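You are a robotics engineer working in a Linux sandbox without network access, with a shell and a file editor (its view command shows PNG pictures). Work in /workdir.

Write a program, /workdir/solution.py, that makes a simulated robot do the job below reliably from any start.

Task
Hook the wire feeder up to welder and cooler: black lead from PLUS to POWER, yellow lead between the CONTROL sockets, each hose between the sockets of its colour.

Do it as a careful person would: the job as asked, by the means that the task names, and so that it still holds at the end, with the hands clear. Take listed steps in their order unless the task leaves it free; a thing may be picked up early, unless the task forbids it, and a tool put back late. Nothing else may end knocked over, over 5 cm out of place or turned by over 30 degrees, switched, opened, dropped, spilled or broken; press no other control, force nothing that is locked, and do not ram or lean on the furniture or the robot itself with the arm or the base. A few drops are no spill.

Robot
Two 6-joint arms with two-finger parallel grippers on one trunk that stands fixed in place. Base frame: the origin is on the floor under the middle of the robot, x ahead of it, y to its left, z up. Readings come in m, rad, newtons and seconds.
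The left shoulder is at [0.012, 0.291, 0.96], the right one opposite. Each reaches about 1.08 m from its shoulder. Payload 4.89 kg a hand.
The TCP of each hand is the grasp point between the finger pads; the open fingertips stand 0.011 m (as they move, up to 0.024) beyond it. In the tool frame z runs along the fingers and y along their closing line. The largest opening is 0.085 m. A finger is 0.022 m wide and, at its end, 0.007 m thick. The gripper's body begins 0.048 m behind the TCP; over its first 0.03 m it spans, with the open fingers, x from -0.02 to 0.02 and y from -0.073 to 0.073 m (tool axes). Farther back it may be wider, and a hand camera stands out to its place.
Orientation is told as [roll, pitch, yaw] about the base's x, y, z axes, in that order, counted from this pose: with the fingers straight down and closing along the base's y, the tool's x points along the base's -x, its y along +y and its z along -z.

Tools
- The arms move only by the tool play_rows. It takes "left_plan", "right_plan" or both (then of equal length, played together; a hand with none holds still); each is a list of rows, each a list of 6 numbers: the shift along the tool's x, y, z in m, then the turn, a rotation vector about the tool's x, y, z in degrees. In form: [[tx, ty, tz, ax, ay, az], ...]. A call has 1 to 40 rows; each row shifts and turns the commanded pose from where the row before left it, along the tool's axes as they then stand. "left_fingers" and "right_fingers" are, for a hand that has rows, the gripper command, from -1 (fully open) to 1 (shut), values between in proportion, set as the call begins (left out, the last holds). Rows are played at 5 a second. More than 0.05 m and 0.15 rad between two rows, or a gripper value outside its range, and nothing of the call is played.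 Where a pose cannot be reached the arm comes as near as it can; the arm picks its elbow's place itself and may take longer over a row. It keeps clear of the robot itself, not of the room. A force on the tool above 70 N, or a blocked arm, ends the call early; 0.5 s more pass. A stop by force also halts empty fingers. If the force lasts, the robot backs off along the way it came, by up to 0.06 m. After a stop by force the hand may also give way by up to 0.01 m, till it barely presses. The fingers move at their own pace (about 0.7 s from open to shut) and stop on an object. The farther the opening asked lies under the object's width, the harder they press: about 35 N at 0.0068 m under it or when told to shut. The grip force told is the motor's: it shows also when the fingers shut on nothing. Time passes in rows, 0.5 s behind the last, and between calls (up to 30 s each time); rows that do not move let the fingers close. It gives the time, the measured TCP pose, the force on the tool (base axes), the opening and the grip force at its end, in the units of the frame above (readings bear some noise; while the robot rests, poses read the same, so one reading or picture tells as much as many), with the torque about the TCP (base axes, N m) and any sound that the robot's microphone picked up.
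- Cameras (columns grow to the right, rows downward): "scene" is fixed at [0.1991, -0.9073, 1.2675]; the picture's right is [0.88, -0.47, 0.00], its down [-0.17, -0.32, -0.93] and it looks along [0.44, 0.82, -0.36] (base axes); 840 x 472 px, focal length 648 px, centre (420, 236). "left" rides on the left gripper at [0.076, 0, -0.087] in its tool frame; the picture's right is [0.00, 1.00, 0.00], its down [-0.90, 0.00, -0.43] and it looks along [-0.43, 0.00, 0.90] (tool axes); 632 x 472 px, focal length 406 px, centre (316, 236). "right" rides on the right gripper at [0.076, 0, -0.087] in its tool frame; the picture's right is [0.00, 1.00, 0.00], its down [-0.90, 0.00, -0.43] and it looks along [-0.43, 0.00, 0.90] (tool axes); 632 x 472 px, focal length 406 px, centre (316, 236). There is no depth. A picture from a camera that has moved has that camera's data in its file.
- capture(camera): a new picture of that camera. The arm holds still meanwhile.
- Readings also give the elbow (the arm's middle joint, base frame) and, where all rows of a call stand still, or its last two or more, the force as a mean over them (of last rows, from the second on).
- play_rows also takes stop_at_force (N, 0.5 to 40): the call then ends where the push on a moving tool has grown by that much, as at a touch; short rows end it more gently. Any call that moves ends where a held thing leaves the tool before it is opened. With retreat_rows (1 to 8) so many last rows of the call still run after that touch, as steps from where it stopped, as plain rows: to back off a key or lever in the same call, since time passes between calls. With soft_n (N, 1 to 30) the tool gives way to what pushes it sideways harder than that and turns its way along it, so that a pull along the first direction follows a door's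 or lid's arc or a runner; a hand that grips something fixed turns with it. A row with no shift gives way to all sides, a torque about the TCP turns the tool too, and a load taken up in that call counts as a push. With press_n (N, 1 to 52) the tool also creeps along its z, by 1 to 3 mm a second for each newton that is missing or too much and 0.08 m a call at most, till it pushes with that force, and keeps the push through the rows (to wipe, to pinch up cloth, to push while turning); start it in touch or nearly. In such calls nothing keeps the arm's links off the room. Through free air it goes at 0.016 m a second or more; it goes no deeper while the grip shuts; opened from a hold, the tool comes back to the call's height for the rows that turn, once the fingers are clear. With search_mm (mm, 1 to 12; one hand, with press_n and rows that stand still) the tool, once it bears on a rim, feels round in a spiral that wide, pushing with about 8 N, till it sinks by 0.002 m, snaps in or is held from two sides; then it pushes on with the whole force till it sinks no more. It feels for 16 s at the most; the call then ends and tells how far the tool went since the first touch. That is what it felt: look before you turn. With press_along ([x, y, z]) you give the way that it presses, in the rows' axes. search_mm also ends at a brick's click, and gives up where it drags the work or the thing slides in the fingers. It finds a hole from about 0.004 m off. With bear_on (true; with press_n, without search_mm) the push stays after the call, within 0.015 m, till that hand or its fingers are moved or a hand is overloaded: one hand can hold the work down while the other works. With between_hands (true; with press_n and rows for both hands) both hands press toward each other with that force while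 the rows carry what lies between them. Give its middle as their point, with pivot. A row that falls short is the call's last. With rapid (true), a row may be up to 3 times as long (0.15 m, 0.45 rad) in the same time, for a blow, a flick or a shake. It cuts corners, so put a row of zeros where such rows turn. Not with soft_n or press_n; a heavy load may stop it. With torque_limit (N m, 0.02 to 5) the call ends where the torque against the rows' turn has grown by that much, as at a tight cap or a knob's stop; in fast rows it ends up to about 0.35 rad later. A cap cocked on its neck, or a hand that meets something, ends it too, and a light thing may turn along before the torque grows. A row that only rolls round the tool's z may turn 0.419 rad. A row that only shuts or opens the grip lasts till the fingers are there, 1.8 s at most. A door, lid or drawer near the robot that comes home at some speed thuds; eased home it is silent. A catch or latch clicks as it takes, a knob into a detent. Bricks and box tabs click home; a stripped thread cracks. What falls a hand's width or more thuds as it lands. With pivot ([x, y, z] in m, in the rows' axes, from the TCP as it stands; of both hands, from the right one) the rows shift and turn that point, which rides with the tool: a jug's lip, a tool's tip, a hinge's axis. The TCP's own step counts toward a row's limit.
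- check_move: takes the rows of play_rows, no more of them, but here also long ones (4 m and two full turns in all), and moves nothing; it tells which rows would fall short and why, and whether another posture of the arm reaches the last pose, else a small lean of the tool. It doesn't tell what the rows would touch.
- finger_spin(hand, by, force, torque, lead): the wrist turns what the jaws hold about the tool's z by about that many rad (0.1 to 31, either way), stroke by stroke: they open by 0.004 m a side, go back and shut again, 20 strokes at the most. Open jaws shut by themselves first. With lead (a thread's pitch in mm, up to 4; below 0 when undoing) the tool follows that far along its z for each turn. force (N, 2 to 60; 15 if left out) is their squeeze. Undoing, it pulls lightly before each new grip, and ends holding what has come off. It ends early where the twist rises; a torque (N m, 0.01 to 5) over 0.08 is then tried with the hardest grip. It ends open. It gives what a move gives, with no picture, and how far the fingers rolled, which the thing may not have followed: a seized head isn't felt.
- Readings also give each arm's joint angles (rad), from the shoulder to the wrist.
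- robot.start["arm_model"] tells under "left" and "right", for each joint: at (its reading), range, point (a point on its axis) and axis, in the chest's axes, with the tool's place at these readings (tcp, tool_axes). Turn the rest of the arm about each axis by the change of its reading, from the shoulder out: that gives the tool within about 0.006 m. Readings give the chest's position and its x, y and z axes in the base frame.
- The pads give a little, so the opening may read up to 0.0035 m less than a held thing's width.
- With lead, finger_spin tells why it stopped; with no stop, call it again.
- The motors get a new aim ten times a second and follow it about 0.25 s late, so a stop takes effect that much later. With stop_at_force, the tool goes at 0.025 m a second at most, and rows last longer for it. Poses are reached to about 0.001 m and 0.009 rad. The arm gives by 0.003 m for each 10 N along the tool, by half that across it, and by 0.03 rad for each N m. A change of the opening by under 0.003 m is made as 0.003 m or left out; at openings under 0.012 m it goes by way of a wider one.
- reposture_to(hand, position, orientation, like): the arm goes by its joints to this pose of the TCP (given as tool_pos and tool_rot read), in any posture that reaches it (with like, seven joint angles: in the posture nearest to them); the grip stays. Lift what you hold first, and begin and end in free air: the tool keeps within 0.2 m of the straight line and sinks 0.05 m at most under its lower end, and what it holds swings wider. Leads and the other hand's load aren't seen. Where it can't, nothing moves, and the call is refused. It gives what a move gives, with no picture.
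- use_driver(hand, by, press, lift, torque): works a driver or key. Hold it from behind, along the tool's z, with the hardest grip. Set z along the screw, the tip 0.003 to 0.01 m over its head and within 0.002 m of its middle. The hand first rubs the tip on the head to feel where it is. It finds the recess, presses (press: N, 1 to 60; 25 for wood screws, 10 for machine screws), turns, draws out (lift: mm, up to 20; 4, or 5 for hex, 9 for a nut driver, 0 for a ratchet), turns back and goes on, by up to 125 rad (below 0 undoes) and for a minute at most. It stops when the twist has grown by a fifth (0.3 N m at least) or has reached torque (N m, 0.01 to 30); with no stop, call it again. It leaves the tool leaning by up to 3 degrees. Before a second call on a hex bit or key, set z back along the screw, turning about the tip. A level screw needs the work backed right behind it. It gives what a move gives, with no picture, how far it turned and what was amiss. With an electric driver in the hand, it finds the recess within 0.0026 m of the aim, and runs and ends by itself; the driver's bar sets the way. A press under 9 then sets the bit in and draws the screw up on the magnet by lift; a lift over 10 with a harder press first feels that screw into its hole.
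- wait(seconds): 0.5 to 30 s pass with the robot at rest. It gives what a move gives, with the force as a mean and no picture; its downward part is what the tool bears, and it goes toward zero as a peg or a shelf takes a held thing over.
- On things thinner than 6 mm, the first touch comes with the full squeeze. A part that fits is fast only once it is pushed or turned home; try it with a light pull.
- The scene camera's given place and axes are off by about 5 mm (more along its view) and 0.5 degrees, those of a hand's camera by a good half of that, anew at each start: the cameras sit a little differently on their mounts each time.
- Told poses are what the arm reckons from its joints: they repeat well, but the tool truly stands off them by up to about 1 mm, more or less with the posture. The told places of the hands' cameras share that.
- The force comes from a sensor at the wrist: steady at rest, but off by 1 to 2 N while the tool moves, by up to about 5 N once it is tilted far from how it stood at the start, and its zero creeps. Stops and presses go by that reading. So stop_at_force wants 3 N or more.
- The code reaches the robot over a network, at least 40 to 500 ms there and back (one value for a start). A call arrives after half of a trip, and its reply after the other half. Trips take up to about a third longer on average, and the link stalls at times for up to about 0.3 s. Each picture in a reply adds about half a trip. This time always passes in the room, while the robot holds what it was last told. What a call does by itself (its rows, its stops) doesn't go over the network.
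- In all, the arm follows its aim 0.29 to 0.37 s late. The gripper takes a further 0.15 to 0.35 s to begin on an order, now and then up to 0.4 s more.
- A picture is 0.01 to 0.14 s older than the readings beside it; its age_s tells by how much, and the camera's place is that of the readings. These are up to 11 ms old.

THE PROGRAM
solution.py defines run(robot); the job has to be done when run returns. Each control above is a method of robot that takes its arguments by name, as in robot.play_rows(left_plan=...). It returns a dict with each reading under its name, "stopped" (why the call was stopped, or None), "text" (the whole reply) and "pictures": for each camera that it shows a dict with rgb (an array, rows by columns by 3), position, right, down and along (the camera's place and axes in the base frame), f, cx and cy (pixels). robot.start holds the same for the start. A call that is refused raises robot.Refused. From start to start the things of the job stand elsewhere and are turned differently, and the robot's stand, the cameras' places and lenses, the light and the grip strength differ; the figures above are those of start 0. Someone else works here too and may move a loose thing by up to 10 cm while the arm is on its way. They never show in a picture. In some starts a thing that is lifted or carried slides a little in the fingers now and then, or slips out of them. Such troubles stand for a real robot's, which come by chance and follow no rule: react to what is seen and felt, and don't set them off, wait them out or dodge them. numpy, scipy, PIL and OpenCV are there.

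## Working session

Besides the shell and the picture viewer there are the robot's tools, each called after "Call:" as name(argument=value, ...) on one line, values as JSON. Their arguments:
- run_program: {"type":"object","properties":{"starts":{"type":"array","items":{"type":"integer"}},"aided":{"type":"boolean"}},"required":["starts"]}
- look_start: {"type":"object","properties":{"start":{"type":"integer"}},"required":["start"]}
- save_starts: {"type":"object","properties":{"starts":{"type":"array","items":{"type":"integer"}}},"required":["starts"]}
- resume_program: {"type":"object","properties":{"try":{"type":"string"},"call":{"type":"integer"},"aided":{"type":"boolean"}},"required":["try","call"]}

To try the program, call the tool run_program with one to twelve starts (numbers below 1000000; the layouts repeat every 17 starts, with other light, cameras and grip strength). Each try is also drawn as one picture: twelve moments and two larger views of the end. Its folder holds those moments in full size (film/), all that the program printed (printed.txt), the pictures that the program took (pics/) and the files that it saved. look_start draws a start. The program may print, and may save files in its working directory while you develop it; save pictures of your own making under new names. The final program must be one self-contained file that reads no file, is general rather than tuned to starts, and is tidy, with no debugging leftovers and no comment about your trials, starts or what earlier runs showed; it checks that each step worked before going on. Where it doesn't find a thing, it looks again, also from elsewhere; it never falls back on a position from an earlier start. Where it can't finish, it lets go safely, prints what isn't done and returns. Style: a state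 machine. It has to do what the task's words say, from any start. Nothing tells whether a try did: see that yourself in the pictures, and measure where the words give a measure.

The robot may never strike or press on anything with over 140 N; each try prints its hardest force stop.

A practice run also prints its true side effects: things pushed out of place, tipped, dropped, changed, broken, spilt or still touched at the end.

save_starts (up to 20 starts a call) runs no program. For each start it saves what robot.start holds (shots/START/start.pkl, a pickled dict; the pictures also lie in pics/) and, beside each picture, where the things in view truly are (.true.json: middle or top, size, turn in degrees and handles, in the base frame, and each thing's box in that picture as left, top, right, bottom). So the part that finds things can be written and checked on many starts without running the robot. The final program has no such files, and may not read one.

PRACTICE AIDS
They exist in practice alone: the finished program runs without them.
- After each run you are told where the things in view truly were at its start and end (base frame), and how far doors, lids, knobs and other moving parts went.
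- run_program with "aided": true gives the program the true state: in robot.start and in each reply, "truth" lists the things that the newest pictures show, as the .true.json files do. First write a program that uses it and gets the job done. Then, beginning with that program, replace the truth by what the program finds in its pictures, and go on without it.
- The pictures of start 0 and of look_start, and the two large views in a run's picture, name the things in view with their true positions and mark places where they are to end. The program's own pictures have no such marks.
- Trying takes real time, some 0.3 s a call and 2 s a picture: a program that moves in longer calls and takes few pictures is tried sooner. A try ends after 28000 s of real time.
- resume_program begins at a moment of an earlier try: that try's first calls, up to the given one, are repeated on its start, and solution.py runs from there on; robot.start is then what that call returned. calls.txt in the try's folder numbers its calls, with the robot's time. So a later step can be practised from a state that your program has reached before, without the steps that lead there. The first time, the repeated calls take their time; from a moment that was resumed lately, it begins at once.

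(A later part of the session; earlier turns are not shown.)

```bash
cd /workdir && ls -la . src dev runs view | head -120 && cat src/a_head.py src/b_rings.py
```

```text
.:
total 44
drwxr-xr-x  9 agent agent 4096 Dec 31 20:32 .
drwxr-xr-x 22 root  root  4096 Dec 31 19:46 ..
drwxr-xr-x  2 agent agent 4096 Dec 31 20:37 dev
drwxr-xr-x  2 agent agent 4096 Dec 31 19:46 pics
drwxr-xr-x  6 agent agent 4096 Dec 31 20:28 runs
drwxr-xr-x 19 agent agent 4096 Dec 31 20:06 shots
-rw-r--r--  1 agent agent 4621 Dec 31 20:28 solution.py
drwxr-xr-x  2 agent agent 4096 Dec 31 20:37 src
drwxr-xr-x  3 agent agent 4096 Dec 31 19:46 start0
drwxr-xr-x  2 agent agent 4096 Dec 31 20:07 view

dev:
total 56
drwxr-xr-x 2 agent agent 4096 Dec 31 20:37 .
drwxr-xr-x 9 agent agent 4096 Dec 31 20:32 ..
-rw-r--r-- 1 agent agent 2333 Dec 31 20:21 base.py
-rw-r--r-- 1 agent agent 1772 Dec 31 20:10 geo.py
-rw-r--r-- 1 agent agent  706 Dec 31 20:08 grid.py
-rw-r--r-- 1 agent agent  848 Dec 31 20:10 hand.py
-rw-r--r-- 1 agent agent  938 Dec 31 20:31 prof.py
-rw-r--r-- 1 agent agent 1090 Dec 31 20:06 sheet.py
-rw-r--r-- 1 agent agent 1558 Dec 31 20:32 t_ba.py
-rw-r--r-- 1 agent agent  861 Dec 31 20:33 t_col.py
-rw-r--r-- 1 agent agent 1176 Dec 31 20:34 t_feat.py
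-rw-r--r-- 1 agent agent 1660 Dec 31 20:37 t_plugs.py
-rw-r--r-- 1 agent agent  696 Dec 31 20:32 t_rings.py
-rw-r--r-- 1 agent agent  445 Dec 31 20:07 z.py

runs:
total 24
drwxr-xr-x 6 agent agent 4096 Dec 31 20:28 .
drwxr-xr-x 9 agent agent 4096 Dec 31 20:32 ..
drwxr-xr-x 4 agent agent 4096 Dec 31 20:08 002_start0
drwxr-xr-x 4 agent agent 4096 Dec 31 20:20 003_start0
drwxr-xr-x 4 agent agent 4096 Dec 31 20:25 004_start0
drwxr-xr-x 4 agent agent 4096 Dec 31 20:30 005_start3

src:
total 32
drwxr-xr-x 2 agent agent  4096 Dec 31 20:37 .
drwxr-xr-x 9 agent agent  4096 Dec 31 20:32 ..
-rw-r--r-- 1 agent agent  3364 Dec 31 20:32 a_head.py
-rw-r--r-- 1 agent agent  5743 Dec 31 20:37 b_rings.py
-rw-r--r-- 1 agent agent 11805 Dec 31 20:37 c_plugs.py

view:
total 14552
drwxr-xr-x 2 agent agent    4096 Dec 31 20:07 .
drwxr-xr-x 9 agent agent    4096 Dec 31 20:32 ..
-rw-r--r-- 1 agent agent 1770171 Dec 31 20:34 a.png
-rw-r--r-- 1 agent agent 3345103 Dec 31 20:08 b.png
-rw-r--r-- 1 agent agent 3323683 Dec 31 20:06 sheet0.png
-rw-r--r-- 1 agent agent 3521168 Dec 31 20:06 sheet1.png
-rw-r--r-- 1 agent agent 2922419 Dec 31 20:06 sheet2.png
"""Hook the wire feeder up to the welder and the water cooler.

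The right hand does the work and sees with its own camera; the left hand is parked.
A state machine (class Job) surveys the sockets, then, plug by plug, finds, grips,
carries and pushes home, and at last inspects every socket. Units are m, rad and N.
"""
from dataclasses import dataclass, field, replace

import cv2
import numpy as np
from scipy.ndimage import gaussian_filter1d, map_coordinates
from scipy.optimize import least_squares
from scipy.spatial import cKDTree
from scipy.spatial.transform import Rotation

UP = np.array([0.0, 0.0, 1.0])
DEG = np.pi / 180


# ---------------------------------------------------------------- geometry

def ahead(heading):
    return np.array([np.cos(heading), np.sin(heading), 0.0])


def leftward(heading):
    return np.array([-np.sin(heading), np.cos(heading), 0.0])


def bearing(vector):
    return float(np.arctan2(vector[1], vector[0]))


def wrap(angle):
    return (angle + np.pi) % (2 * np.pi) - np.pi


def unit(vector):
    return vector / np.linalg.norm(vector, axis=-1, keepdims=True)


def spin(rotation_vector):
    return Rotation.from_rotvec(rotation_vector).as_matrix()


def turn_between(a, b):
    """The rotation vector, in a's axes, that takes orientation a to b."""
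    return Rotation.from_matrix(a.T @ b).as_rotvec()


FINGERS_DOWN = np.diag([-1.0, 1.0, -1.0])


def facing(heading, lean, roll=0.0):
    """Tool axes with the camera behind and the fingers slanting down and forward."""
    return Rotation.from_euler("ZXY", [heading, roll, -lean]).as_matrix() @ FINGERS_DOWN


class View:
    """A picture with its camera; `mount` corrects the told place and axes."""

    def __init__(self, picture, mount=None):
        self.rgb = np.asarray(picture["rgb"], np.float32)
        self.told_place = np.array(picture["position"], float)
        axes = np.array([picture["right"], picture["down"], picture["along"]], float).T
        self.told_axes = Rotation.from_matrix(axes).as_matrix()
        self.f = float(picture["f"])
        self.centre = np.array([picture["cx"], picture["cy"]], float) - 0.5
        self.remount(np.zeros(6) if mount is None else mount)

    def remount(self, mount):
        self.place = self.told_place + self.told_axes @ mount[:3]
        self.axes = self.told_axes @ spin(mount[3:])

    def project(self, points):
        local = (points - self.place) @ self.axes
        return self.f * local[..., :2] / np.maximum(local[..., 2:], 1e-3) + self.centre

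    def rays(self, pixels):
        flat = (np.asarray(pixels, float) - self.centre) / self.f
        return np.concatenate([flat, np.ones_like(flat[..., :1])], -1) @ self.axes.T

    def on_plane(self, pixels, point, normal):
        rays = self.rays(pixels)
        return self.place + rays * ((point - self.place) @ normal / (rays @ normal))[..., None]

    def depth(self, points):
        return (points - self.place) @ self.axes[:, 2]

    def shows(self, pixels, border=0):
        height, width = self.rgb.shape[:2]
        u, v = pixels[..., 0], pixels[..., 1]
        return (u >= border) & (v >= border) & (u <= width - 1 - border) & (v <= height - 1 - border)


def sample(image, pixels):
    """Bilinear look-up in a one-channel image."""
    return map_coordinates(image, [pixels[..., 1], pixels[..., 0]], order=1, mode="nearest")


# ---------------------------------------------------------------- seeing sockets

RING = 0.0166                 # radius of a socket's thin white ring
COLLET = 0.0088               # outer radius of the metal round its hole
SOCKET_HEIGHT = 0.045         # of the holes above the bench
CIRCLE = np.stack([np.cos(np.arange(60) * 6 * DEG), np.sin(np.arange(60) * 6 * DEG)], -1)


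@dataclass
class Ring:
    colour: str
    centre: np.ndarray
    heading: float            # the way a plug goes in


def whiteness(view):
    return cv2.GaussianBlur(view.rgb.min(2), (0, 0), 0.6)


def ring_colour(view, pixels, white_pixels):
    """Names the colour at `pixels`, measured against the socket's own metal."""
    red, green, blue = (np.median(sample(view.rgb[..., c], pixels))
                        / (np.median(sample(view.rgb[..., c], white_pixels)) + 1) for c in range(3))
    if blue > 1.45 * red and blue > 0.45:
        return "blue"
    if red > 1.5 * blue and red > 0.55:
        return "yellow" if green > 0.62 * red else "red"
    return "black" if max(red, green, blue) < 0.7 else None


def on_panel(centre, heading, flat):
    """Points of a panel from their places (to the right, up) about `centre`."""
    return centre - flat[..., :1] * leftward(heading) + flat[..., 1:] * UP


def trace_ring(view, white, centre, heading, reach):
    """The pixels of the white ring's crest, sought along spokes round `centre`."""
    pixel = view.depth(centre) / view.f
    radii = RING + np.arange(-reach, reach + 1e-6, 0.0001)
    spokes = on_panel(centre, heading, CIRCLE[:, None] * radii[:, None])
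    pixels = view.project(spokes)
    values = sample(white, pixels)
    width = max(0.0006, 0.8 * pixel) / 0.0001
    crest = -gaussian_filter1d(values, width, axis=1, order=2, mode="nearest") * width ** 2
    best = crest.argmax(1)
    rows = np.arange(len(CIRCLE))
    strength = crest[rows, best]
    good = ((strength > 2.0) & (strength > 0.05 * values[rows, best]) & (best > 1) & (best < len(radii) - 2)
            & view.shows(pixels[rows, best], 2))
    return pixels[rows, best][good]


def fit_ring(view, crest, centre, heading, turn=False):
    """Centre, heading and the count of crest pixels that lie on the fitted ring."""
    def misses(p):
        return np.linalg.norm(view.on_plane(crest, p[:3], ahead(heading + p[3])) - p[:3], axis=1) - RING

    def residuals(p):
        return np.r_[misses(p) / tolerance, p[3] / (0.5 if turn else 1e-3)]

    tolerance = max(0.0002, 0.3 * view.depth(centre) / view.f)
    p = least_squares(residuals, np.r_[centre, 0.0], loss="cauchy", x_scale=[1e-3] * 3 + [0.05]).x
    return p[:3], heading + p[3], int((abs(misses(p)) < 2 * tolerance).sum())


def measure_ring(view, white, centre, heading, turn=False, needed=32):
    """Fits a socket's ring near a predicted place; None where no ring shows there."""
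    if view.depth(centre) < 0.05 or not view.shows(view.project(centre)):
        return None
    for reach in (0.004, 0.002):
        crest = trace_ring(view, white, centre, heading, reach)
        if len(crest) < needed:
            return None
        centre, heading, count = fit_ring(view, crest, centre, heading, turn)
    if count < needed:
        return None
    band, metal = (view.project(on_panel(centre, heading, CIRCLE * r)) for r in (0.0125, 0.0074))
    colour = ring_colour(view, band, metal)
    if colour is None or np.percentile(sample(white, metal), 70) < 1.3 * np.median(sample(white, band)):
        return None
    return Ring(colour, centre, heading)


def round_blobs(view):
    """Outlines in the picture that are close to ellipses."""
    for image in (whiteness(view), cv2.GaussianBlur(view.rgb.max(2), (0, 0), 0.6)):
        for level in (45, 65, 90, 120, 155):
            outlines, _ = cv2.findContours((image > level).astype(np.uint8), cv2.RETR_LIST, cv2.CHAIN_APPROX_NONE)
            for outline in outlines:
                if not 20 <= len(outline) <= 400:
                    continue
                middle, (short, long), _ = cv2.fitEllipse(outline)
                if short > 0.35 * long and long > 8:
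                    area = cv2.contourArea(outline) / (np.pi / 4 * short * long)
                    if 0.95 < area < 1.03 and cv2.arcLength(outline, True) < 1.13 * np.pi * np.hypot(short, long) / 2 ** 0.5:
                        yield np.array(middle), outline[:, 0].astype(float)


def find_rings(view):
    """All sockets that a picture shows, each placed by its ring's size."""
    white, rings, tried = whiteness(view), [], []
    for middle, outline in round_blobs(view):
        ray = view.rays(middle)
        headings = bearing(ray) + np.arange(-60, 61, 10) * DEG
        radii = np.array([np.linalg.norm(view.on_plane(outline, view.place + ray, ahead(h)) - view.place - ray, axis=1)
                          for h in headings])
        spread = radii.std(1) / radii.mean(1)
        for side in (np.arange(0, 7), np.arange(6, 13)):
            k = side[spread[side].argmin()]
            for true_radius in (RING + 0.0005, COLLET):
                centre = view.place + ray * true_radius / radii[k].mean()
                known = [r for r in rings if np.linalg.norm(view.project(r.centre) - middle) < 4]
                again = [1 for c, h in tried if np.linalg.norm(c - centre) < 0.008 and abs(h - headings[k]) < 0.2]
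                if spread[k] > 0.09 or known or again or not 0.1 < view.depth(centre) < 1.0:
                    continue
                tried.append((centre, headings[k]))
                ring = measure_ring(view, white, centre, headings[k], turn=True, needed=42)
                if ring and np.linalg.norm(view.project(ring.centre) - middle) < 3:
                    rings.append(ring)
    return rings
```

```bash
cd /workdir && cat src/c_plugs.py && cat dev/base.py && cat dev/t_ba.py
```

```text
# ---------------------------------------------------------------- seeing leads

@dataclass(frozen=True)
class Shape:
    """A plug's profile; lengths are counted back from the tip of its pin."""
    pin: float                # where the pin ends and the body begins
    front: float              # where the coloured sleeve begins
    shoulder: float           # where the sleeve starts to taper
    length: float
    radius: float
    neck: float               # radius at the taper's end
    cable: float              # radius of the cable
    grip: float               # best place for the pads


HOSE = Shape(0.014, 0.021, 0.044, 0.052, 0.0078, 0.0049, 0.0035, 0.032)
SHAPES = {"black": Shape(0.013, 0.0135, 0.056, 0.064, 0.0103, 0.0050, 0.0040, 0.036),
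          "yellow": Shape(0.010, 0.017, 0.0445, 0.052, 0.0093, 0.0043, 0.0030, 0.030),
          "blue": HOSE, "red": HOSE}
FINGER_ROW = 278              # the hand's own fingers show below this picture row


@dataclass
class Plug:
    colour: str
    middle: np.ndarray        # the point of its axis at shape.grip
    heading: float
    pitch: float = 0.0        # above zero with the pin raised
    score: float = 0.0

    @property
    def shape(self):
        return SHAPES[self.colour]

    @property
    def axes(self):
        """Columns: toward the pin, to the left, up."""
        forward = ahead(self.heading) * np.cos(self.pitch) + UP * np.sin(self.pitch)
        left = leftward(self.heading)
        return np.column_stack([forward, left, np.cross(forward, left)])

    def at(self, station):
        return self.middle + np.multiply.outer(self.shape.grip - np.asarray(station), self.axes[:, 0])

    def moved(self, change):
        """Shifted forward, left and up, and turned in heading and pitch."""
        shift = change[0] * ahead(self.heading) + change[1] * leftward(self.heading) + change[2] * UP
        return replace(self, middle=self.middle + shift, heading=self.heading + change[3], pitch=self.pitch + change[4])


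def ramp(value, zero, one):
    return np.clip((value - zero) / (one - zero), 0, 1)


def disc(radius):
    size = 2 * max(1, int(round(radius))) + 1
    return cv2.getStructuringElement(cv2.MORPH_ELLIPSE, (size, size))


class BenchView(View):
    """A view of the bench that tells, pixel by pixel, which lead it shows."""

    def __init__(self, picture, mount, bench_z, solids=()):
        super().__init__(picture, mount)
        self.bench_z = bench_z
        self.open = np.ones(self.rgb.shape[:2], np.uint8)
        self.open[FINGER_ROW:] = 0
        for corners in solids:
            self.hide(corners)
        smooth = cv2.GaussianBlur(self.rgb, (0, 0), 0.7)
        red, green, blue = cv2.split(smooth)
        top = smooth.max(2) + 10
        greenish, warm = (green - (red + blue) / 2) / top, (red - blue) / top
        bench = (self.open > 0) & (abs(greenish) < 0.05) & (warm > 0.15) & (top > 70)
        if bench.sum() > 500:
            greenish -= np.median(greenish[bench])
        self.leads = {
            "yellow": np.maximum(ramp(greenish, 0.04, 0.10),
                                 ramp(blue / (green + 1), 0.33, 0.22) * ramp(greenish, -0.01, 0.03) * ramp(top, 50, 70)),
            "red": ramp(-greenish, 0.11, 0.19) * (warm > 0),
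            "blue": ramp(-warm, 0.05, 0.2)}
        self.leads["black"] = self.blackness(red, blue)
        self.edges = {"yellow": 2.2 * (green - (red + blue) / 2), "red": red - 1.4 * green,
                      "blue": blue - 0.5 * red - 0.3 * green,
                      "black": -22 * np.sqrt(np.maximum(red - 0.5 * blue, 1))}

    def hide(self, corners):
        corners = corners[self.depth(corners) > 0.02]
        if len(corners) >= 3:
            outline = cv2.convexHull(np.clip(self.project(corners), -5000, 5000).astype(np.int32))
            cv2.fillConvexPoly(self.open, outline, 0)

    def blackness(self, red, blue):
        """Black is darker and less warm than the bench beside it; a shadow is darker but warmer."""
        reach = self.depth(self.on_plane(self.centre * [1, 0.6], self.bench_z * UP, UP))
        kernel = disc(0.016 * self.f / max(reach, 0.12) / 2)
        coloured = np.maximum.reduce(list(self.leads.values()))
        coloured = cv2.dilate(coloured, disc(1.5))

        def beside(channel):
            small = cv2.resize(channel * (1 - coloured), None, fx=0.5, fy=0.5, interpolation=cv2.INTER_AREA)
            return cv2.resize(cv2.morphologyEx(small, cv2.MORPH_CLOSE, kernel), channel.shape[::-1])

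        bench_red, bench_blue = beside(red), beside(blue)
        darker = ramp((red - 0.5 * blue + 5) / (np.maximum(bench_red - 0.5 * bench_blue, 0) + 5), 0.72, 0.55)
        cooler = cv2.GaussianBlur((bench_red - bench_blue) / (bench_red + 1) - (red - blue) / (red + 1), (0, 0), 0.8)
        return darker * ramp(cooler, -0.03, 0.05) * (1 - coloured)

    def sees(self, pixels):
        return self.shows(pixels, 1) & (sample(self.open, pixels) > 0)

    def lead_at(self, colour, points, unseen):
        pixels = self.project(points)
        return np.where(self.sees(pixels), sample(self.leads[colour], pixels), unseen)


def plug_scores(view, colour, middles, headings):
    """How much like a plug each middle (rows) and heading (columns) looks, 1 at best."""
    shape = SHAPES[colour]
    forward = np.stack([np.cos(headings), np.sin(headings), 0 * headings], -1)[None, :, None]
    middles = middles[:, None, None]
    across = unit(np.cross(forward, middles - view.place))

    def mean(stations, offsets, unseen):
        station, offset = (g.reshape(-1, 1) for g in np.meshgrid(stations, offsets))
        return view.lead_at(colour, middles + (shape.grip - station) * forward + offset * across, unseen).mean(-1)

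    sleeve = np.linspace(shape.front + 0.002, shape.shoulder - 0.001, 5)
    r = shape.radius
    body = np.minimum(mean(sleeve, [-0.72 * r, 0], 0.4), mean(sleeve, [0.72 * r, 0], 0.4))
    flanks = mean(sleeve, [-r - 0.0035, r + 0.0035], 0.3)
    nose = mean([shape.front - 0.011], [-0.8 * r, 0.8 * r], 0.3)
    tail = shape.length + np.array([0.004, 0.010, 0.016])
    cable = mean(tail, [0], 0.5)
    neck = mean(tail + 0.004, [-0.9 * r, 0.9 * r], 0.3)
    return (body - 0.7 * flanks - 0.4 * nose + 0.35 * cable - 0.4 * neck) / 1.35


def spot_plugs(view, colour):
    """Likely plugs of one colour that lie on the bench, the best first."""
    shape = SHAPES[colour]
    rows, columns = np.nonzero((view.leads[colour] * view.open)[::2, ::2] > 0.5)
    middles = view.on_plane(2.0 * np.column_stack([columns, rows]), (view.bench_z + shape.radius) * UP, UP)
    middles = middles[(view.depth(middles) > 0.05) & (view.depth(middles) < 0.7)]
    middles = middles[np.unique(np.round(middles[:, :2] / 0.002), axis=0, return_index=True)[1]]
    around = middles[:, None] + np.pad(CIRCLE[::5], ((0, 0), (0, 1))) * shape.radius * 0.75
    filled = view.lead_at(colour, around, 0.4).mean(1)
    wider = view.lead_at(colour, middles[:, None] + (around - middles[:, None]) * 2.4, 0.3).mean(1)
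    order = np.argsort(0.5 * wider - filled)[:900]
    middles = middles[order[filled[order] > 0.55]]
    if not len(middles):
        return []
    headings = np.arange(0, 360, 7.5) * DEG
    scores = plug_scores(view, colour, middles, headings)
    plugs = []
    for k in np.argsort(-scores.max(1)):
        if scores[k].max() < 0.5 or len(plugs) == 5:
            break
        if all(np.linalg.norm(middles[k] - p.middle) > 0.02 for p in plugs):
            plugs.append(Plug(colour, middles[k], wrap(headings[scores[k].argmax()]), 0.0, scores[k].max()))
    return plugs


def outline_of(view, plug):
    """Points on the outline of the sleeve (in the plug's axes) and the outline's normals (in the picture)."""
    shape = plug.shape
    rims = [(shape.front, shape.radius), (shape.shoulder, shape.radius), (shape.length, shape.neck)]
    local = np.concatenate([np.column_stack([np.full(len(CIRCLE), shape.grip - s), CIRCLE * r]) for s, r in rims])
    pixels = view.project(plug.middle + local @ plug.axes.T)
    hull = cv2.convexHull(pixels.astype(np.float32), returnPoints=False)[:, 0]
    hull = np.r_[hull, hull[0]]
    run = np.r_[0, np.cumsum(np.linalg.norm(np.diff(pixels[hull], axis=0), axis=1))]
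    steps = np.linspace(0, run[-1], 90, endpoint=False)
    points = np.column_stack([np.interp(steps, run, local[hull, k]) for k in range(3)])
    flat = view.project(plug.middle + points @ plug.axes.T)
    normals = unit(np.roll(flat, -1, 0) - np.roll(flat, 1, 0))[:, ::-1] * [1, -1]
    normals *= np.sign(((flat - flat.mean(0)) * normals).sum(1))[:, None]
    cable = view.project(plug.at(shape.length + np.arange(0, 0.014, 0.001)))
    free = cKDTree(cable).query(flat)[0] > (shape.cable + 0.0015) * view.f / view.depth(plug.middle)
    return points[free], normals[free]


def trace_outline(view, plug, reach, in_hand):
    """Outline points, their normals and the colour edges found along these within `reach`."""
    points, normals = outline_of(view, plug)
    flat = view.project(plug.middle + points @ plug.axes.T)
    span = max(2.0, reach * view.f / view.depth(plug.middle))
    offsets = np.arange(-span - 2, span + 2, 0.2)
    values = sample(view.edges[plug.colour], flat[:, None] + normals[:, None] * offsets[:, None])
    fall = -gaussian_filter1d(values, 4, axis=1, order=1, mode="nearest") / 0.2
    best = (fall * np.exp(-0.5 * (offsets / span) ** 2)).argmax(1)
    strength = fall[np.arange(len(best)), best]
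    visible = view.shows(flat, 3) if in_hand else view.sees(flat)
    good = visible & (strength > 3) & (abs(offsets[best]) < span)
    found = flat + normals * offsets[best][:, None]
    return points[good], normals[good], found[good], ramp(strength[good], 1, 12), len(points)


def fit_plug(views, plug, spread, reaches=(0.005, 0.003, 0.0015, 0.001), in_hand=False):
    """Fits a plug's outline in all views. `spread` is how far it may differ from `plug`, in the
    terms of Plug.moved. The score is the share of the outline that matches, in the worst view."""
    def misses(p, view, points, normals, found):
        fitted = plug.moved(p)
        return ((view.project(fitted.middle + points @ fitted.axes.T) - found) * normals).sum(1) + p[5]

    def residuals(p):
        edges = [misses(p, view, *trace[:3]) * trace[3] for view, trace in zip(views, traces)]
        return np.concatenate(edges + [2.0 * p / spread])

    def soft_edges(squares):
        """A Cauchy loss for the edges, a plain one for the expected pose."""
        grown = 1 + squares
        loss = np.array([np.log(grown), 1 / grown, -1 / grown ** 2])
        loss[:, -6:] = [squares[-6:], np.ones(6), np.zeros(6)]
        return loss

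    spread, p = np.r_[spread, 0.5], np.zeros(6)
    for reach in reaches:
        traces = [trace_outline(view, plug.moved(p), reach, in_hand) for view in views]
        p = least_squares(residuals, p, loss=soft_edges, f_scale=max(0.6, reach * 700), x_scale=spread, max_nfev=15).x
    share = min((abs(misses(p, view, *trace[:3])) < 1.5).sum() / trace[4] for view, trace in zip(views, traces))
    return replace(plug.moved(p), score=share)


ON_BENCH = np.array([0.01, 0.01, 0.0005, 20 * DEG, 1 * DEG])


def find_plugs(view, colour):
    """The loose plugs of one colour that a view shows, the clearest first."""
    plugs = []
    for guess in spot_plugs(view, colour):
        plug = fit_plug([view], guess, ON_BENCH)
        likeness = plug_scores(view, colour, plug.middle[None], np.array([plug.heading]))[0, 0]
        if plug.score > 0.4 and max(likeness, guess.score) + plug.score > 1.2:
            plugs.append(replace(plug, score=(likeness + plug.score) / 2))
    plugs.sort(key=lambda p: -p.score)
    return [p for k, p in enumerate(plugs) if all(np.linalg.norm(p.middle - q.middle) > 0.012 for q in plugs[:k])]


import numpy as np, pickle, cv2
from scipy.spatial.transform import Rotation as Rot
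R0=np.diag([-1.,1,-1])
def rot_of(rpy): return Rot.from_euler('xyz',rpy).as_matrix()@R0
def rpy_of(R): return Rot.from_matrix(R@R0.T).as_euler('xyz')
def facing(heading,lean):
    """tool: camera behind, fingers lean forward (deg) along heading (deg)"""
    return Rot.from_euler('ZY',[heading,-lean],degrees=True).as_matrix()@R0
class Arm:
    def __init__(s,robot,hand):
        s.r=robot; s.h=hand; s.take(robot.start); s.sync(); s.log=[]
    def take(s,rep):
        s.rep=rep; s.p=np.array(rep[s.h+'_tool_pos']); s.R=rot_of(rep[s.h+'_tool_rot']); s.F=np.array(rep[s.h+'_force']); s.o=rep[s.h+'_opening']
    def sync(s): s.cp=s.p.copy(); s.cR=s.R.copy()
    def rows(s,p,R,step=0.045,ang=0.13,p0=None,R0_=None):
        p0=s.cp if p0 is None else p0; Ra=s.cR if R0_ is None else R0_
        rv=Rot.from_matrix(Ra.T@R).as_rotvec()
        n=max(1,int(np.ceil(max(np.linalg.norm(p-p0)/step,np.linalg.norm(rv)/ang))))
        out=[]
        for i in range(n):
            Ri=Ra@Rot.from_rotvec(rv*i/n).as_matrix()
            out.append([float(v) for v in np.r_[Ri.T@(p-p0)/n,np.degrees(rv/n)]])
        return out
    def go(s,p,R=None,step=0.045,ang=0.13,fingers=None,still=0,**kw):
        p=np.array(p,float); R=s.cR if R is None else R
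        rows=s.rows(p,R,step,ang)+[[0]*6]*still
        if fingers is not None: kw[s.h+'_fingers']=fingers
        for i in range(0,len(rows),40):
            rep=s.r.play_rows(**{s.h+'_plan':rows[i:i+40]},**kw); s.take(rep)
            if rep['stopped']: break
        s.cp=p; s.cR=R
        print('go',s.h,np.round(p,4),'err mm',np.round((s.p-p)*1e3,1),'deg',np.round(np.degrees(Rot.from_matrix(s.R@R.T).as_rotvec()),2),'F',s.F,'open',s.o,'t',rep['clock'],'stop',rep['stopped'],list(rep['pictures']))
        if rep['stopped']: s.sync()
        return rep
UP=np.array([0,0,1.])
def hv(deg): return np.array([np.cos(np.radians(deg)),np.sin(np.radians(deg)),0])
def observer(target,heading,dip,dist):
    R=facing(heading,90-25.4-dip)
    al=hv(heading)*np.cos(np.radians(dip))-UP*np.sin(np.radians(dip))
    return target-al*dist-R@[0.076,0,-0.087],R
KNOWN=('stopped','text','clock','truth','pictures','chest',"left",'right')
def extra(rep): return {k:v for k,v in rep.items() if not k.startswith(KNOWN)}
import pickle,sys,time
exec(open('src/a_head.py').read()+open('src/b_rings.py').read())
for run,sel in (('005_start3',lambda t:t.startswith(('panel','scan'))),('005_start3',lambda t:t.startswith(('panel'))),('002_start0',lambda t:True)):
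    log=pickle.load(open(f'runs/{run}/log.pkl','rb'))
    obs=[];S=[]
    for e in log:
        t,r=e[:2]
        if not r['pictures'] or not sel(t): continue
        v=View(r['pictures']['right'])
        for q in find_rings(v):
            k=[i for i,s in enumerate(S) if np.linalg.norm(s-q.centre)<0.025]
            if not k: S.append(q.centre); k=[len(S)-1]
            obs.append((v,k[0],(q.centre-v.told_place)@v.told_axes))
    def res(p):
        out=[]
        for v,k,loc in obs:
            v.remount(p[:6]); l=(p[7+3*k:10+3*k]-v.place)@v.axes
            sig=np.hypot(0.0003,0.3*l[2]/v.f)
            out.append(np.r_[(l[:2]/l[2]-loc[:2]/loc[2])*l[2]/sig,(l[2]-loc[2]*(1+p[6]))/(0.0005+0.02*l[2]**2)])
        return np.r_[np.concatenate(out),p[:3]/0.003,p[3:6]/0.006,p[6]/0.02]
    r=least_squares(res,np.r_[np.zeros(7),np.ravel(S)],loss='soft_l1',x_scale='jac')
    cov=np.linalg.inv(r.jac.T@r.jac)
    print(run,len(obs),'t mm',(r.x[:3]*1e3).round(2),'rot deg',(r.x[3:6]/DEG).round(2),'scale',r.x[6].round(4),'sd',(np.sqrt(np.diag(cov))[:7]*1e3).round(2),'rms',r.fun[:-7].reshape(-1,3).std(0).round(2))
    X=r.x[7:].reshape(-1,3); X=X[np.argsort(-X[:,1])]; print((X*1e3).round(1).tolist(), (np.linalg.norm(np.diff(X,axis=0),axis=1)*1e3).round(1))
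    print('lateral at 0.125',(r.x[0]+r.x[4]*0.125)*1e3)
```

View /workdir/start0/pics/000_scene.png

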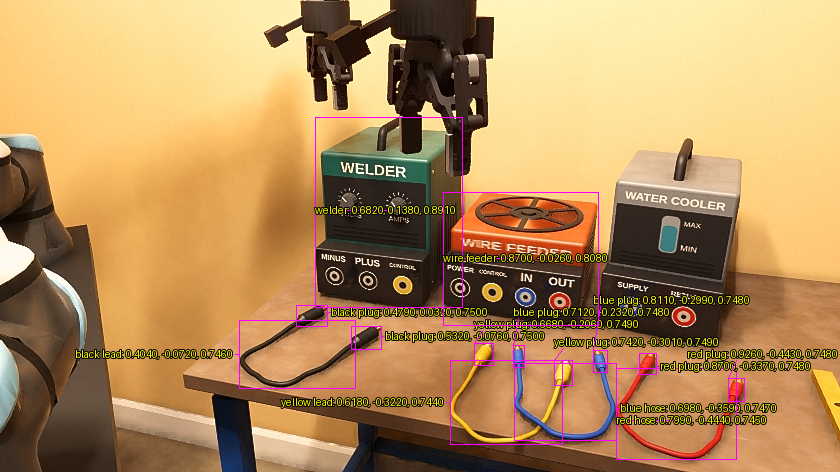

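```bash
cd /workdir && cat solution.py && cat dev/t_plugs.py dev/grid.py && ls runs/005_start3/pics | head -80 && python3 -c "
import pickle
log=pickle.load(open('runs/005_start3/log.pkl','rb'))
print([e[0] for e in log])
s=pickle.load(open('shots/0/start.pkl','rb'))
print(s.keys())
import json
print(json.dumps(s['arm_model']['right'])[:3000])
"
```

```text
import numpy as np, pickle, cv2
from scipy.spatial.transform import Rotation as Rot
R0=np.diag([-1.,1,-1])
def rot_of(rpy): return Rot.from_euler('xyz',rpy).as_matrix()@R0
def rpy_of(R): return Rot.from_matrix(R@R0.T).as_euler('xyz')
def facing(heading,lean):
    """tool: camera behind, fingers lean forward (deg) along heading (deg)"""
    return Rot.from_euler('ZY',[heading,-lean],degrees=True).as_matrix()@R0
class Arm:
    def __init__(s,robot,hand):
        s.r=robot; s.h=hand; s.take(robot.start); s.sync(); s.log=[]
    def take(s,rep):
        s.rep=rep; s.p=np.array(rep[s.h+'_tool_pos']); s.R=rot_of(rep[s.h+'_tool_rot']); s.F=np.array(rep[s.h+'_force']); s.o=rep[s.h+'_opening']
    def sync(s): s.cp=s.p.copy(); s.cR=s.R.copy()
    def rows(s,p,R,step=0.045,ang=0.13,p0=None,R0_=None):
        p0=s.cp if p0 is None else p0; Ra=s.cR if R0_ is None else R0_
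        rv=Rot.from_matrix(Ra.T@R).as_rotvec()
        n=max(1,int(np.ceil(max(np.linalg.norm(p-p0)/step,np.linalg.norm(rv)/ang))))
        out=[]
        for i in range(n):
            Ri=Ra@Rot.from_rotvec(rv*i/n).as_matrix()
            out.append([float(v) for v in np.r_[Ri.T@(p-p0)/n,np.degrees(rv/n)]])
        return out
    def go(s,p,R=None,step=0.045,ang=0.13,fingers=None,still=0,**kw):
        p=np.array(p,float); R=s.cR if R is None else R
        rows=s.rows(p,R,step,ang)+[[0]*6]*still
        if fingers is not None: kw[s.h+'_fingers']=fingers
        for i in range(0,len(rows),40):
            rep=s.r.play_rows(**{s.h+'_plan':rows[i:i+40]},**kw); s.take(rep)
            if rep['stopped']: break
        s.cp=p; s.cR=R
        print('go',s.h,np.round(p,4),'err mm',np.round((s.p-p)*1e3,1),'deg',np.round(np.degrees(Rot.from_matrix(s.R@R.T).as_rotvec()),2),'F',s.F,'open',s.o,'t',rep['clock'],'stop',rep['stopped'],list(rep['pictures']))
        if rep['stopped']: s.sync()
        return rep
UP=np.array([0,0,1.])
def hv(deg): return np.array([np.cos(np.radians(deg)),np.sin(np.radians(deg)),0])
def observer(target,heading,dip,dist):
    R=facing(heading,90-25.4-dip)
    al=hv(heading)*np.cos(np.radians(dip))-UP*np.sin(np.radians(dip))
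    return target-al*dist-R@[0.076,0,-0.087],R
KNOWN=('stopped','text','clock','truth','pictures','chest',"left",'right')
def extra(rep): return {k:v for k,v in rep.items() if not k.startswith(KNOWN)}
def run(robot):
    A=Arm(robot,'right'); L=Arm(robot,'left'); out=[]
    def snap(tag,cam='right'):
        rep=robot.capture(camera=cam); out.append((tag,rep,A.rep)); return rep
    L.go(L.cp+[0,0,0.06]); L.go([0.35,0.42,1.15])
    A.go([A.cp[0],A.cp[1],1.13])
    for h in (0,45,90):
        A.go(A.cp,facing(h,18)); snap('scan%d'%h)
    th=snap('x')['truth']; T=robot.start['truth']
    W=[t for t in T if t['name']=='welder'][0]; n=hv(W['yaw']+90); rt=hv(W['yaw'])
    Wc=np.array(W['centre'])-0.135*n; Wc[2]=0.788
    n=hv(45); rt=hv(-45)
    for i,u in enumerate((0,0.245,0.49)):
        c=Wc+u*rt
        for j,(dh,dip,dist) in enumerate(((0,48,0.40),(0,40,0.25),(-28,42,0.27),(28,42,0.27))):
            R=facing(45+dh,18); al=hv(45+dh)*np.cos(np.radians(dip))-UP*np.sin(np.radians(dip))
            A.go(c-al*dist-R@[0.076,0,-0.087],R); snap('panel%d_%d'%(i,j))
    P=[t for t in T if 'plug' in t['name']]
    for t in (P[4],P[2],P[1]):
        c=np.array(t['centre']); h=t['yaw']+90
        A.go(c+0.16*UP-0.03*hv(h),facing(h,18)); snap('look'+t['name'])
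        R=facing(h,-8); 
        A.go(c+0.14*UP-0.0*hv(h)-R@[0.076,0,-0.087],R); snap('top'+t['name'])
        A.go(c+0.16*UP-0.03*hv(h),facing(h,18))
    # fingertip reach at several openings, touching the bare table
    spot=Wc-0.07*n+0.12*rt; spot[2]=0.74
    for lean in (18,8):
      for op in (0.085,0.05,0.035,0.025,0.016,0.0):
        A.go(spot+0.04*UP,facing(45,lean),fingers=1-2*op/0.085,still=3)
        A.go(spot+0.005*UP,step=0.002,stop_at_force=4); print('TOUCH',lean,A.o,A.p[2]-0.74,A.F)
    A.go(spot+0.1*UP,facing(45,18))
    for t in (P[2],P[4]):
        c=np.array(t['centre']); h=t['yaw']+90; ax=hv(h); G=c+ax*(0.026-0.031); R=facing(h,18)
        d=0.024-(G[2]-0.7444)/np.cos(np.radians(18)); Tp=G-R[:,2]*d
        A.go(Tp+0.12*UP,R,fingers=1-2*0.032/0.085); A.go(Tp); A.go(Tp,fingers=1,still=4); snap('grip')
        for z in (0.04,0.08,0.12,0.18,0.25):
            A.go(Tp+z*UP,step=0.02); r=snap('lift%.2f'%z,'scene'); print('LIFT',z,A.p,[(q['name'],q['centre'],q.get('yaw'),q.get('tilt')) for q in r['truth'] if q['name'].split()[0]==t['name'].split()[0]])
        A.go(Tp+0.001*UP,step=0.02); A.go(A.cp,fingers=1-2*0.032/0.085,still=3); A.go(Tp+0.12*UP)
    pickle.dump(out,open('log.pkl','wb'))
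import pickle,json,time,sys
exec(''.join(open(f'src/{f}.py').read() for f in ('a_head','b_rings','c_plugs')))
def true_plugs(th):
    out=[]
    for t in th:
        if 'plug' in t['name']:
            c=t['name'].split()[0]; h=(t['yaw']+90)*DEG
            out.append(Plug(c,np.array(t['centre'])+ahead(h)*(SHAPES[c].length/2-SHAPES[c].grip),h,(90-t['tilt'])*DEG))
    return out
def check(tag,v,th):
    T=true_plugs(th); s=[]; t0=time.time()
    for c in SHAPES:
        P=find_plugs(v,c); used=set()
        for t in T:
            if t.colour!=c: continue
            m=[i for i,p in enumerate(P) if np.linalg.norm(p.middle-t.middle)<0.015]
            if m:
                p=P[m[0]]; used.add(m[0]); e=(p.middle-t.middle)@t.axes*1e3
                s.append(f"{c[:3]} {p.score:.2f}({e[0]:.0f},{e[1]:.0f},{wrap(p.heading-t.heading)/DEG:.0f})")
            elif v.sees(v.project(t.at([0,0.07]))).all(): s.append(f'MISS {c}')
        for i,p in enumerate(P):
            if i not in used: s.append(f'FALSE {c} {p.score:.2f} {v.project(p.middle).round()}')
    print(tag,'%.1fs'%(time.time()-t0),' '.join(s))
if __name__=='__main__':
  for s in range(17):
    d=pickle.load(open(f'shots/{s}/start.pkl','rb'))
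    for c in ('right','left'):
        check(f'{s}{c[0]}',BenchView(d['pictures'][c],None,0.74),json.load(open(f'shots/{s}/pics/000_{c}.true.json'))['things'])
  for run in ('002_start0','005_start3'):
    for e in pickle.load(open(f'runs/{run}/log.pkl','rb')):
        t,r=e[:2]
        if 'right' in r['pictures'] and ('high' in t or 'low' in t or 'look' in t or t.endswith('_0')): check(t,BenchView(r['pictures']['right'],None,0.74),r['truth'])
import sys,cv2,numpy as np
# grid.py out cols scale rot180 files...
out=sys.argv[1]; cols=int(sys.argv[2]); sc=float(sys.argv[3]); rot=int(sys.argv[4]); ims=[]
for f in sys.argv[5:]:
    im=cv2.imread(f)
    if rot and 'scene' not in f: im=im[::-1,::-1].copy()
    im=cv2.resize(im,None,fx=sc,fy=sc,interpolation=cv2.INTER_AREA if sc<1 else cv2.INTER_CUBIC)
    cv2.putText(im,f.split('/')[-1][:-4],(4,14),0,0.5,(255,255,0),1); ims.append(im)
H=max(i.shape[0] for i in ims); W=max(i.shape[1] for i in ims)
ims=[np.pad(i,((0,H-i.shape[0]),(0,W-i.shape[1]),(0,0))) for i in ims]
while len(ims)%cols: ims.append(ims[0]*0)
cv2.imwrite(out,np.vstack([np.hstack(ims[i:i+cols]) for i in range(0,len(ims),cols)]))
000_left.json
000_left.png
000_right.json
000_right.png
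000_scene.json
000_scene.png
006_right.json
006_right.png
008_right.json
008_right.png
011_right.json
011_right.png
012_right.json
012_right.png
014_right.json
014_right.png
017_right.json
017_right.png
019_right.json
019_right.png
022_right.json
022_right.png
024_right.json
024_right.png
027_right.json
027_right.png
029_right.json
029_right.png
032_right.json
032_right.png
034_right.json
034_right.png
037_right.json
037_right.png
039_right.json
039_right.png
042_right.json
042_right.png
044_right.json
044_right.png
047_right.json
047_right.png
050_right.json
050_right.png
053_right.json
053_right.png
056_right.json
056_right.png
059_right.json
059_right.png
098_right.json
098_right.png
100_scene.json
100_scene.png
102_scene.json
102_scene.png
104_scene.json
104_scene.png
106_scene.json
106_scene.png
108_scene.json
108_scene.png
116_right.json
116_right.png
119_scene.json
119_scene.png
121_scene.json
121_scene.png
123_scene.json
123_scene.png
125_scene.json
125_scene.png
127_scene.json
127_scene.png
['scan0', 'scan45', 'scan90', 'x', 'panel0_0', 'panel0_1', 'panel0_2', 'panel0_3', 'panel1_0', 'panel1_1', 'panel1_2', 'panel1_3', 'panel2_0', 'panel2_1', 'panel2_2', 'panel2_3', 'lookblue plug', 'topblue plug', 'lookyellow plug', 'topyellow plug', 'lookblack plug', 'topblack plug', 'grip', 'lift0.04', 'lift0.08', 'lift0.12', 'lift0.18', 'lift0.25', 'grip', 'lift0.04', 'lift0.08', 'lift0.12', 'lift0.18', 'lift0.25']
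dict_keys(['stopped', 'text', 'clock', 'left_tool_pos', 'left_tool_rot', 'left_force', 'left_ft_torque', 'left_opening', 'left_finger_force', 'left_joint angles', 'left_elbow', 'right_tool_pos', 'right_tool_rot', 'right_force', 'right_ft_torque', 'right_opening', 'right_finger_force', 'right_joint angles', 'right_elbow', 'chest position', 'chest axes', 'pictures', 'arm_model'])
{"at": [-0.25255, -0.2234, 0.0, 1.82143, 1.59994, 1.57062, -0.2515], "range": [[-2.96706, 2.96706], [-1.65806, 1.95477], [0.0, 0.0], [0.03491, 2.86234], [-1.15192, 4.76475], [-2.96706, 2.96706], [-3.05433, 3.05433]], "point": [[0.06, -0.42, 0.0], [0.0945, -0.2864, 0.0], [0.0945, -0.2864, 0.0], [-0.0294, -0.3897, 0.4144], [0.35, -0.4876, 0.4038], [0.3817, -0.3646, 0.4038], [0.4788, -0.3897, 0.304]], "axis": [[0.0, 0.0, 1.0], [0.2499, 0.9683, 0.0], [0.0, 0.0, 0.0], [0.2499, 0.9683, 0.0], [-0.2499, -0.9683, 0.0], [-0.9683, 0.2499, -0.002], [0.0019, -0.0003, -1.0]], "slides": [false, false, false, false, false, false, false], "tcp": [0.479, -0.3897, 0.1619], "tool_axes": [[-1.0, 0.0012, -0.0019], [0.0012, 1.0, -0.0003], [0.0019, -0.0003, -1.0]]}
```

```bash
cd /workdir && python3 dev/grid.py view/a.png 3 1 0 runs/005_start3/pics/{008,014,022,044,047,056}_right.png
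```

```text
(no output)
```

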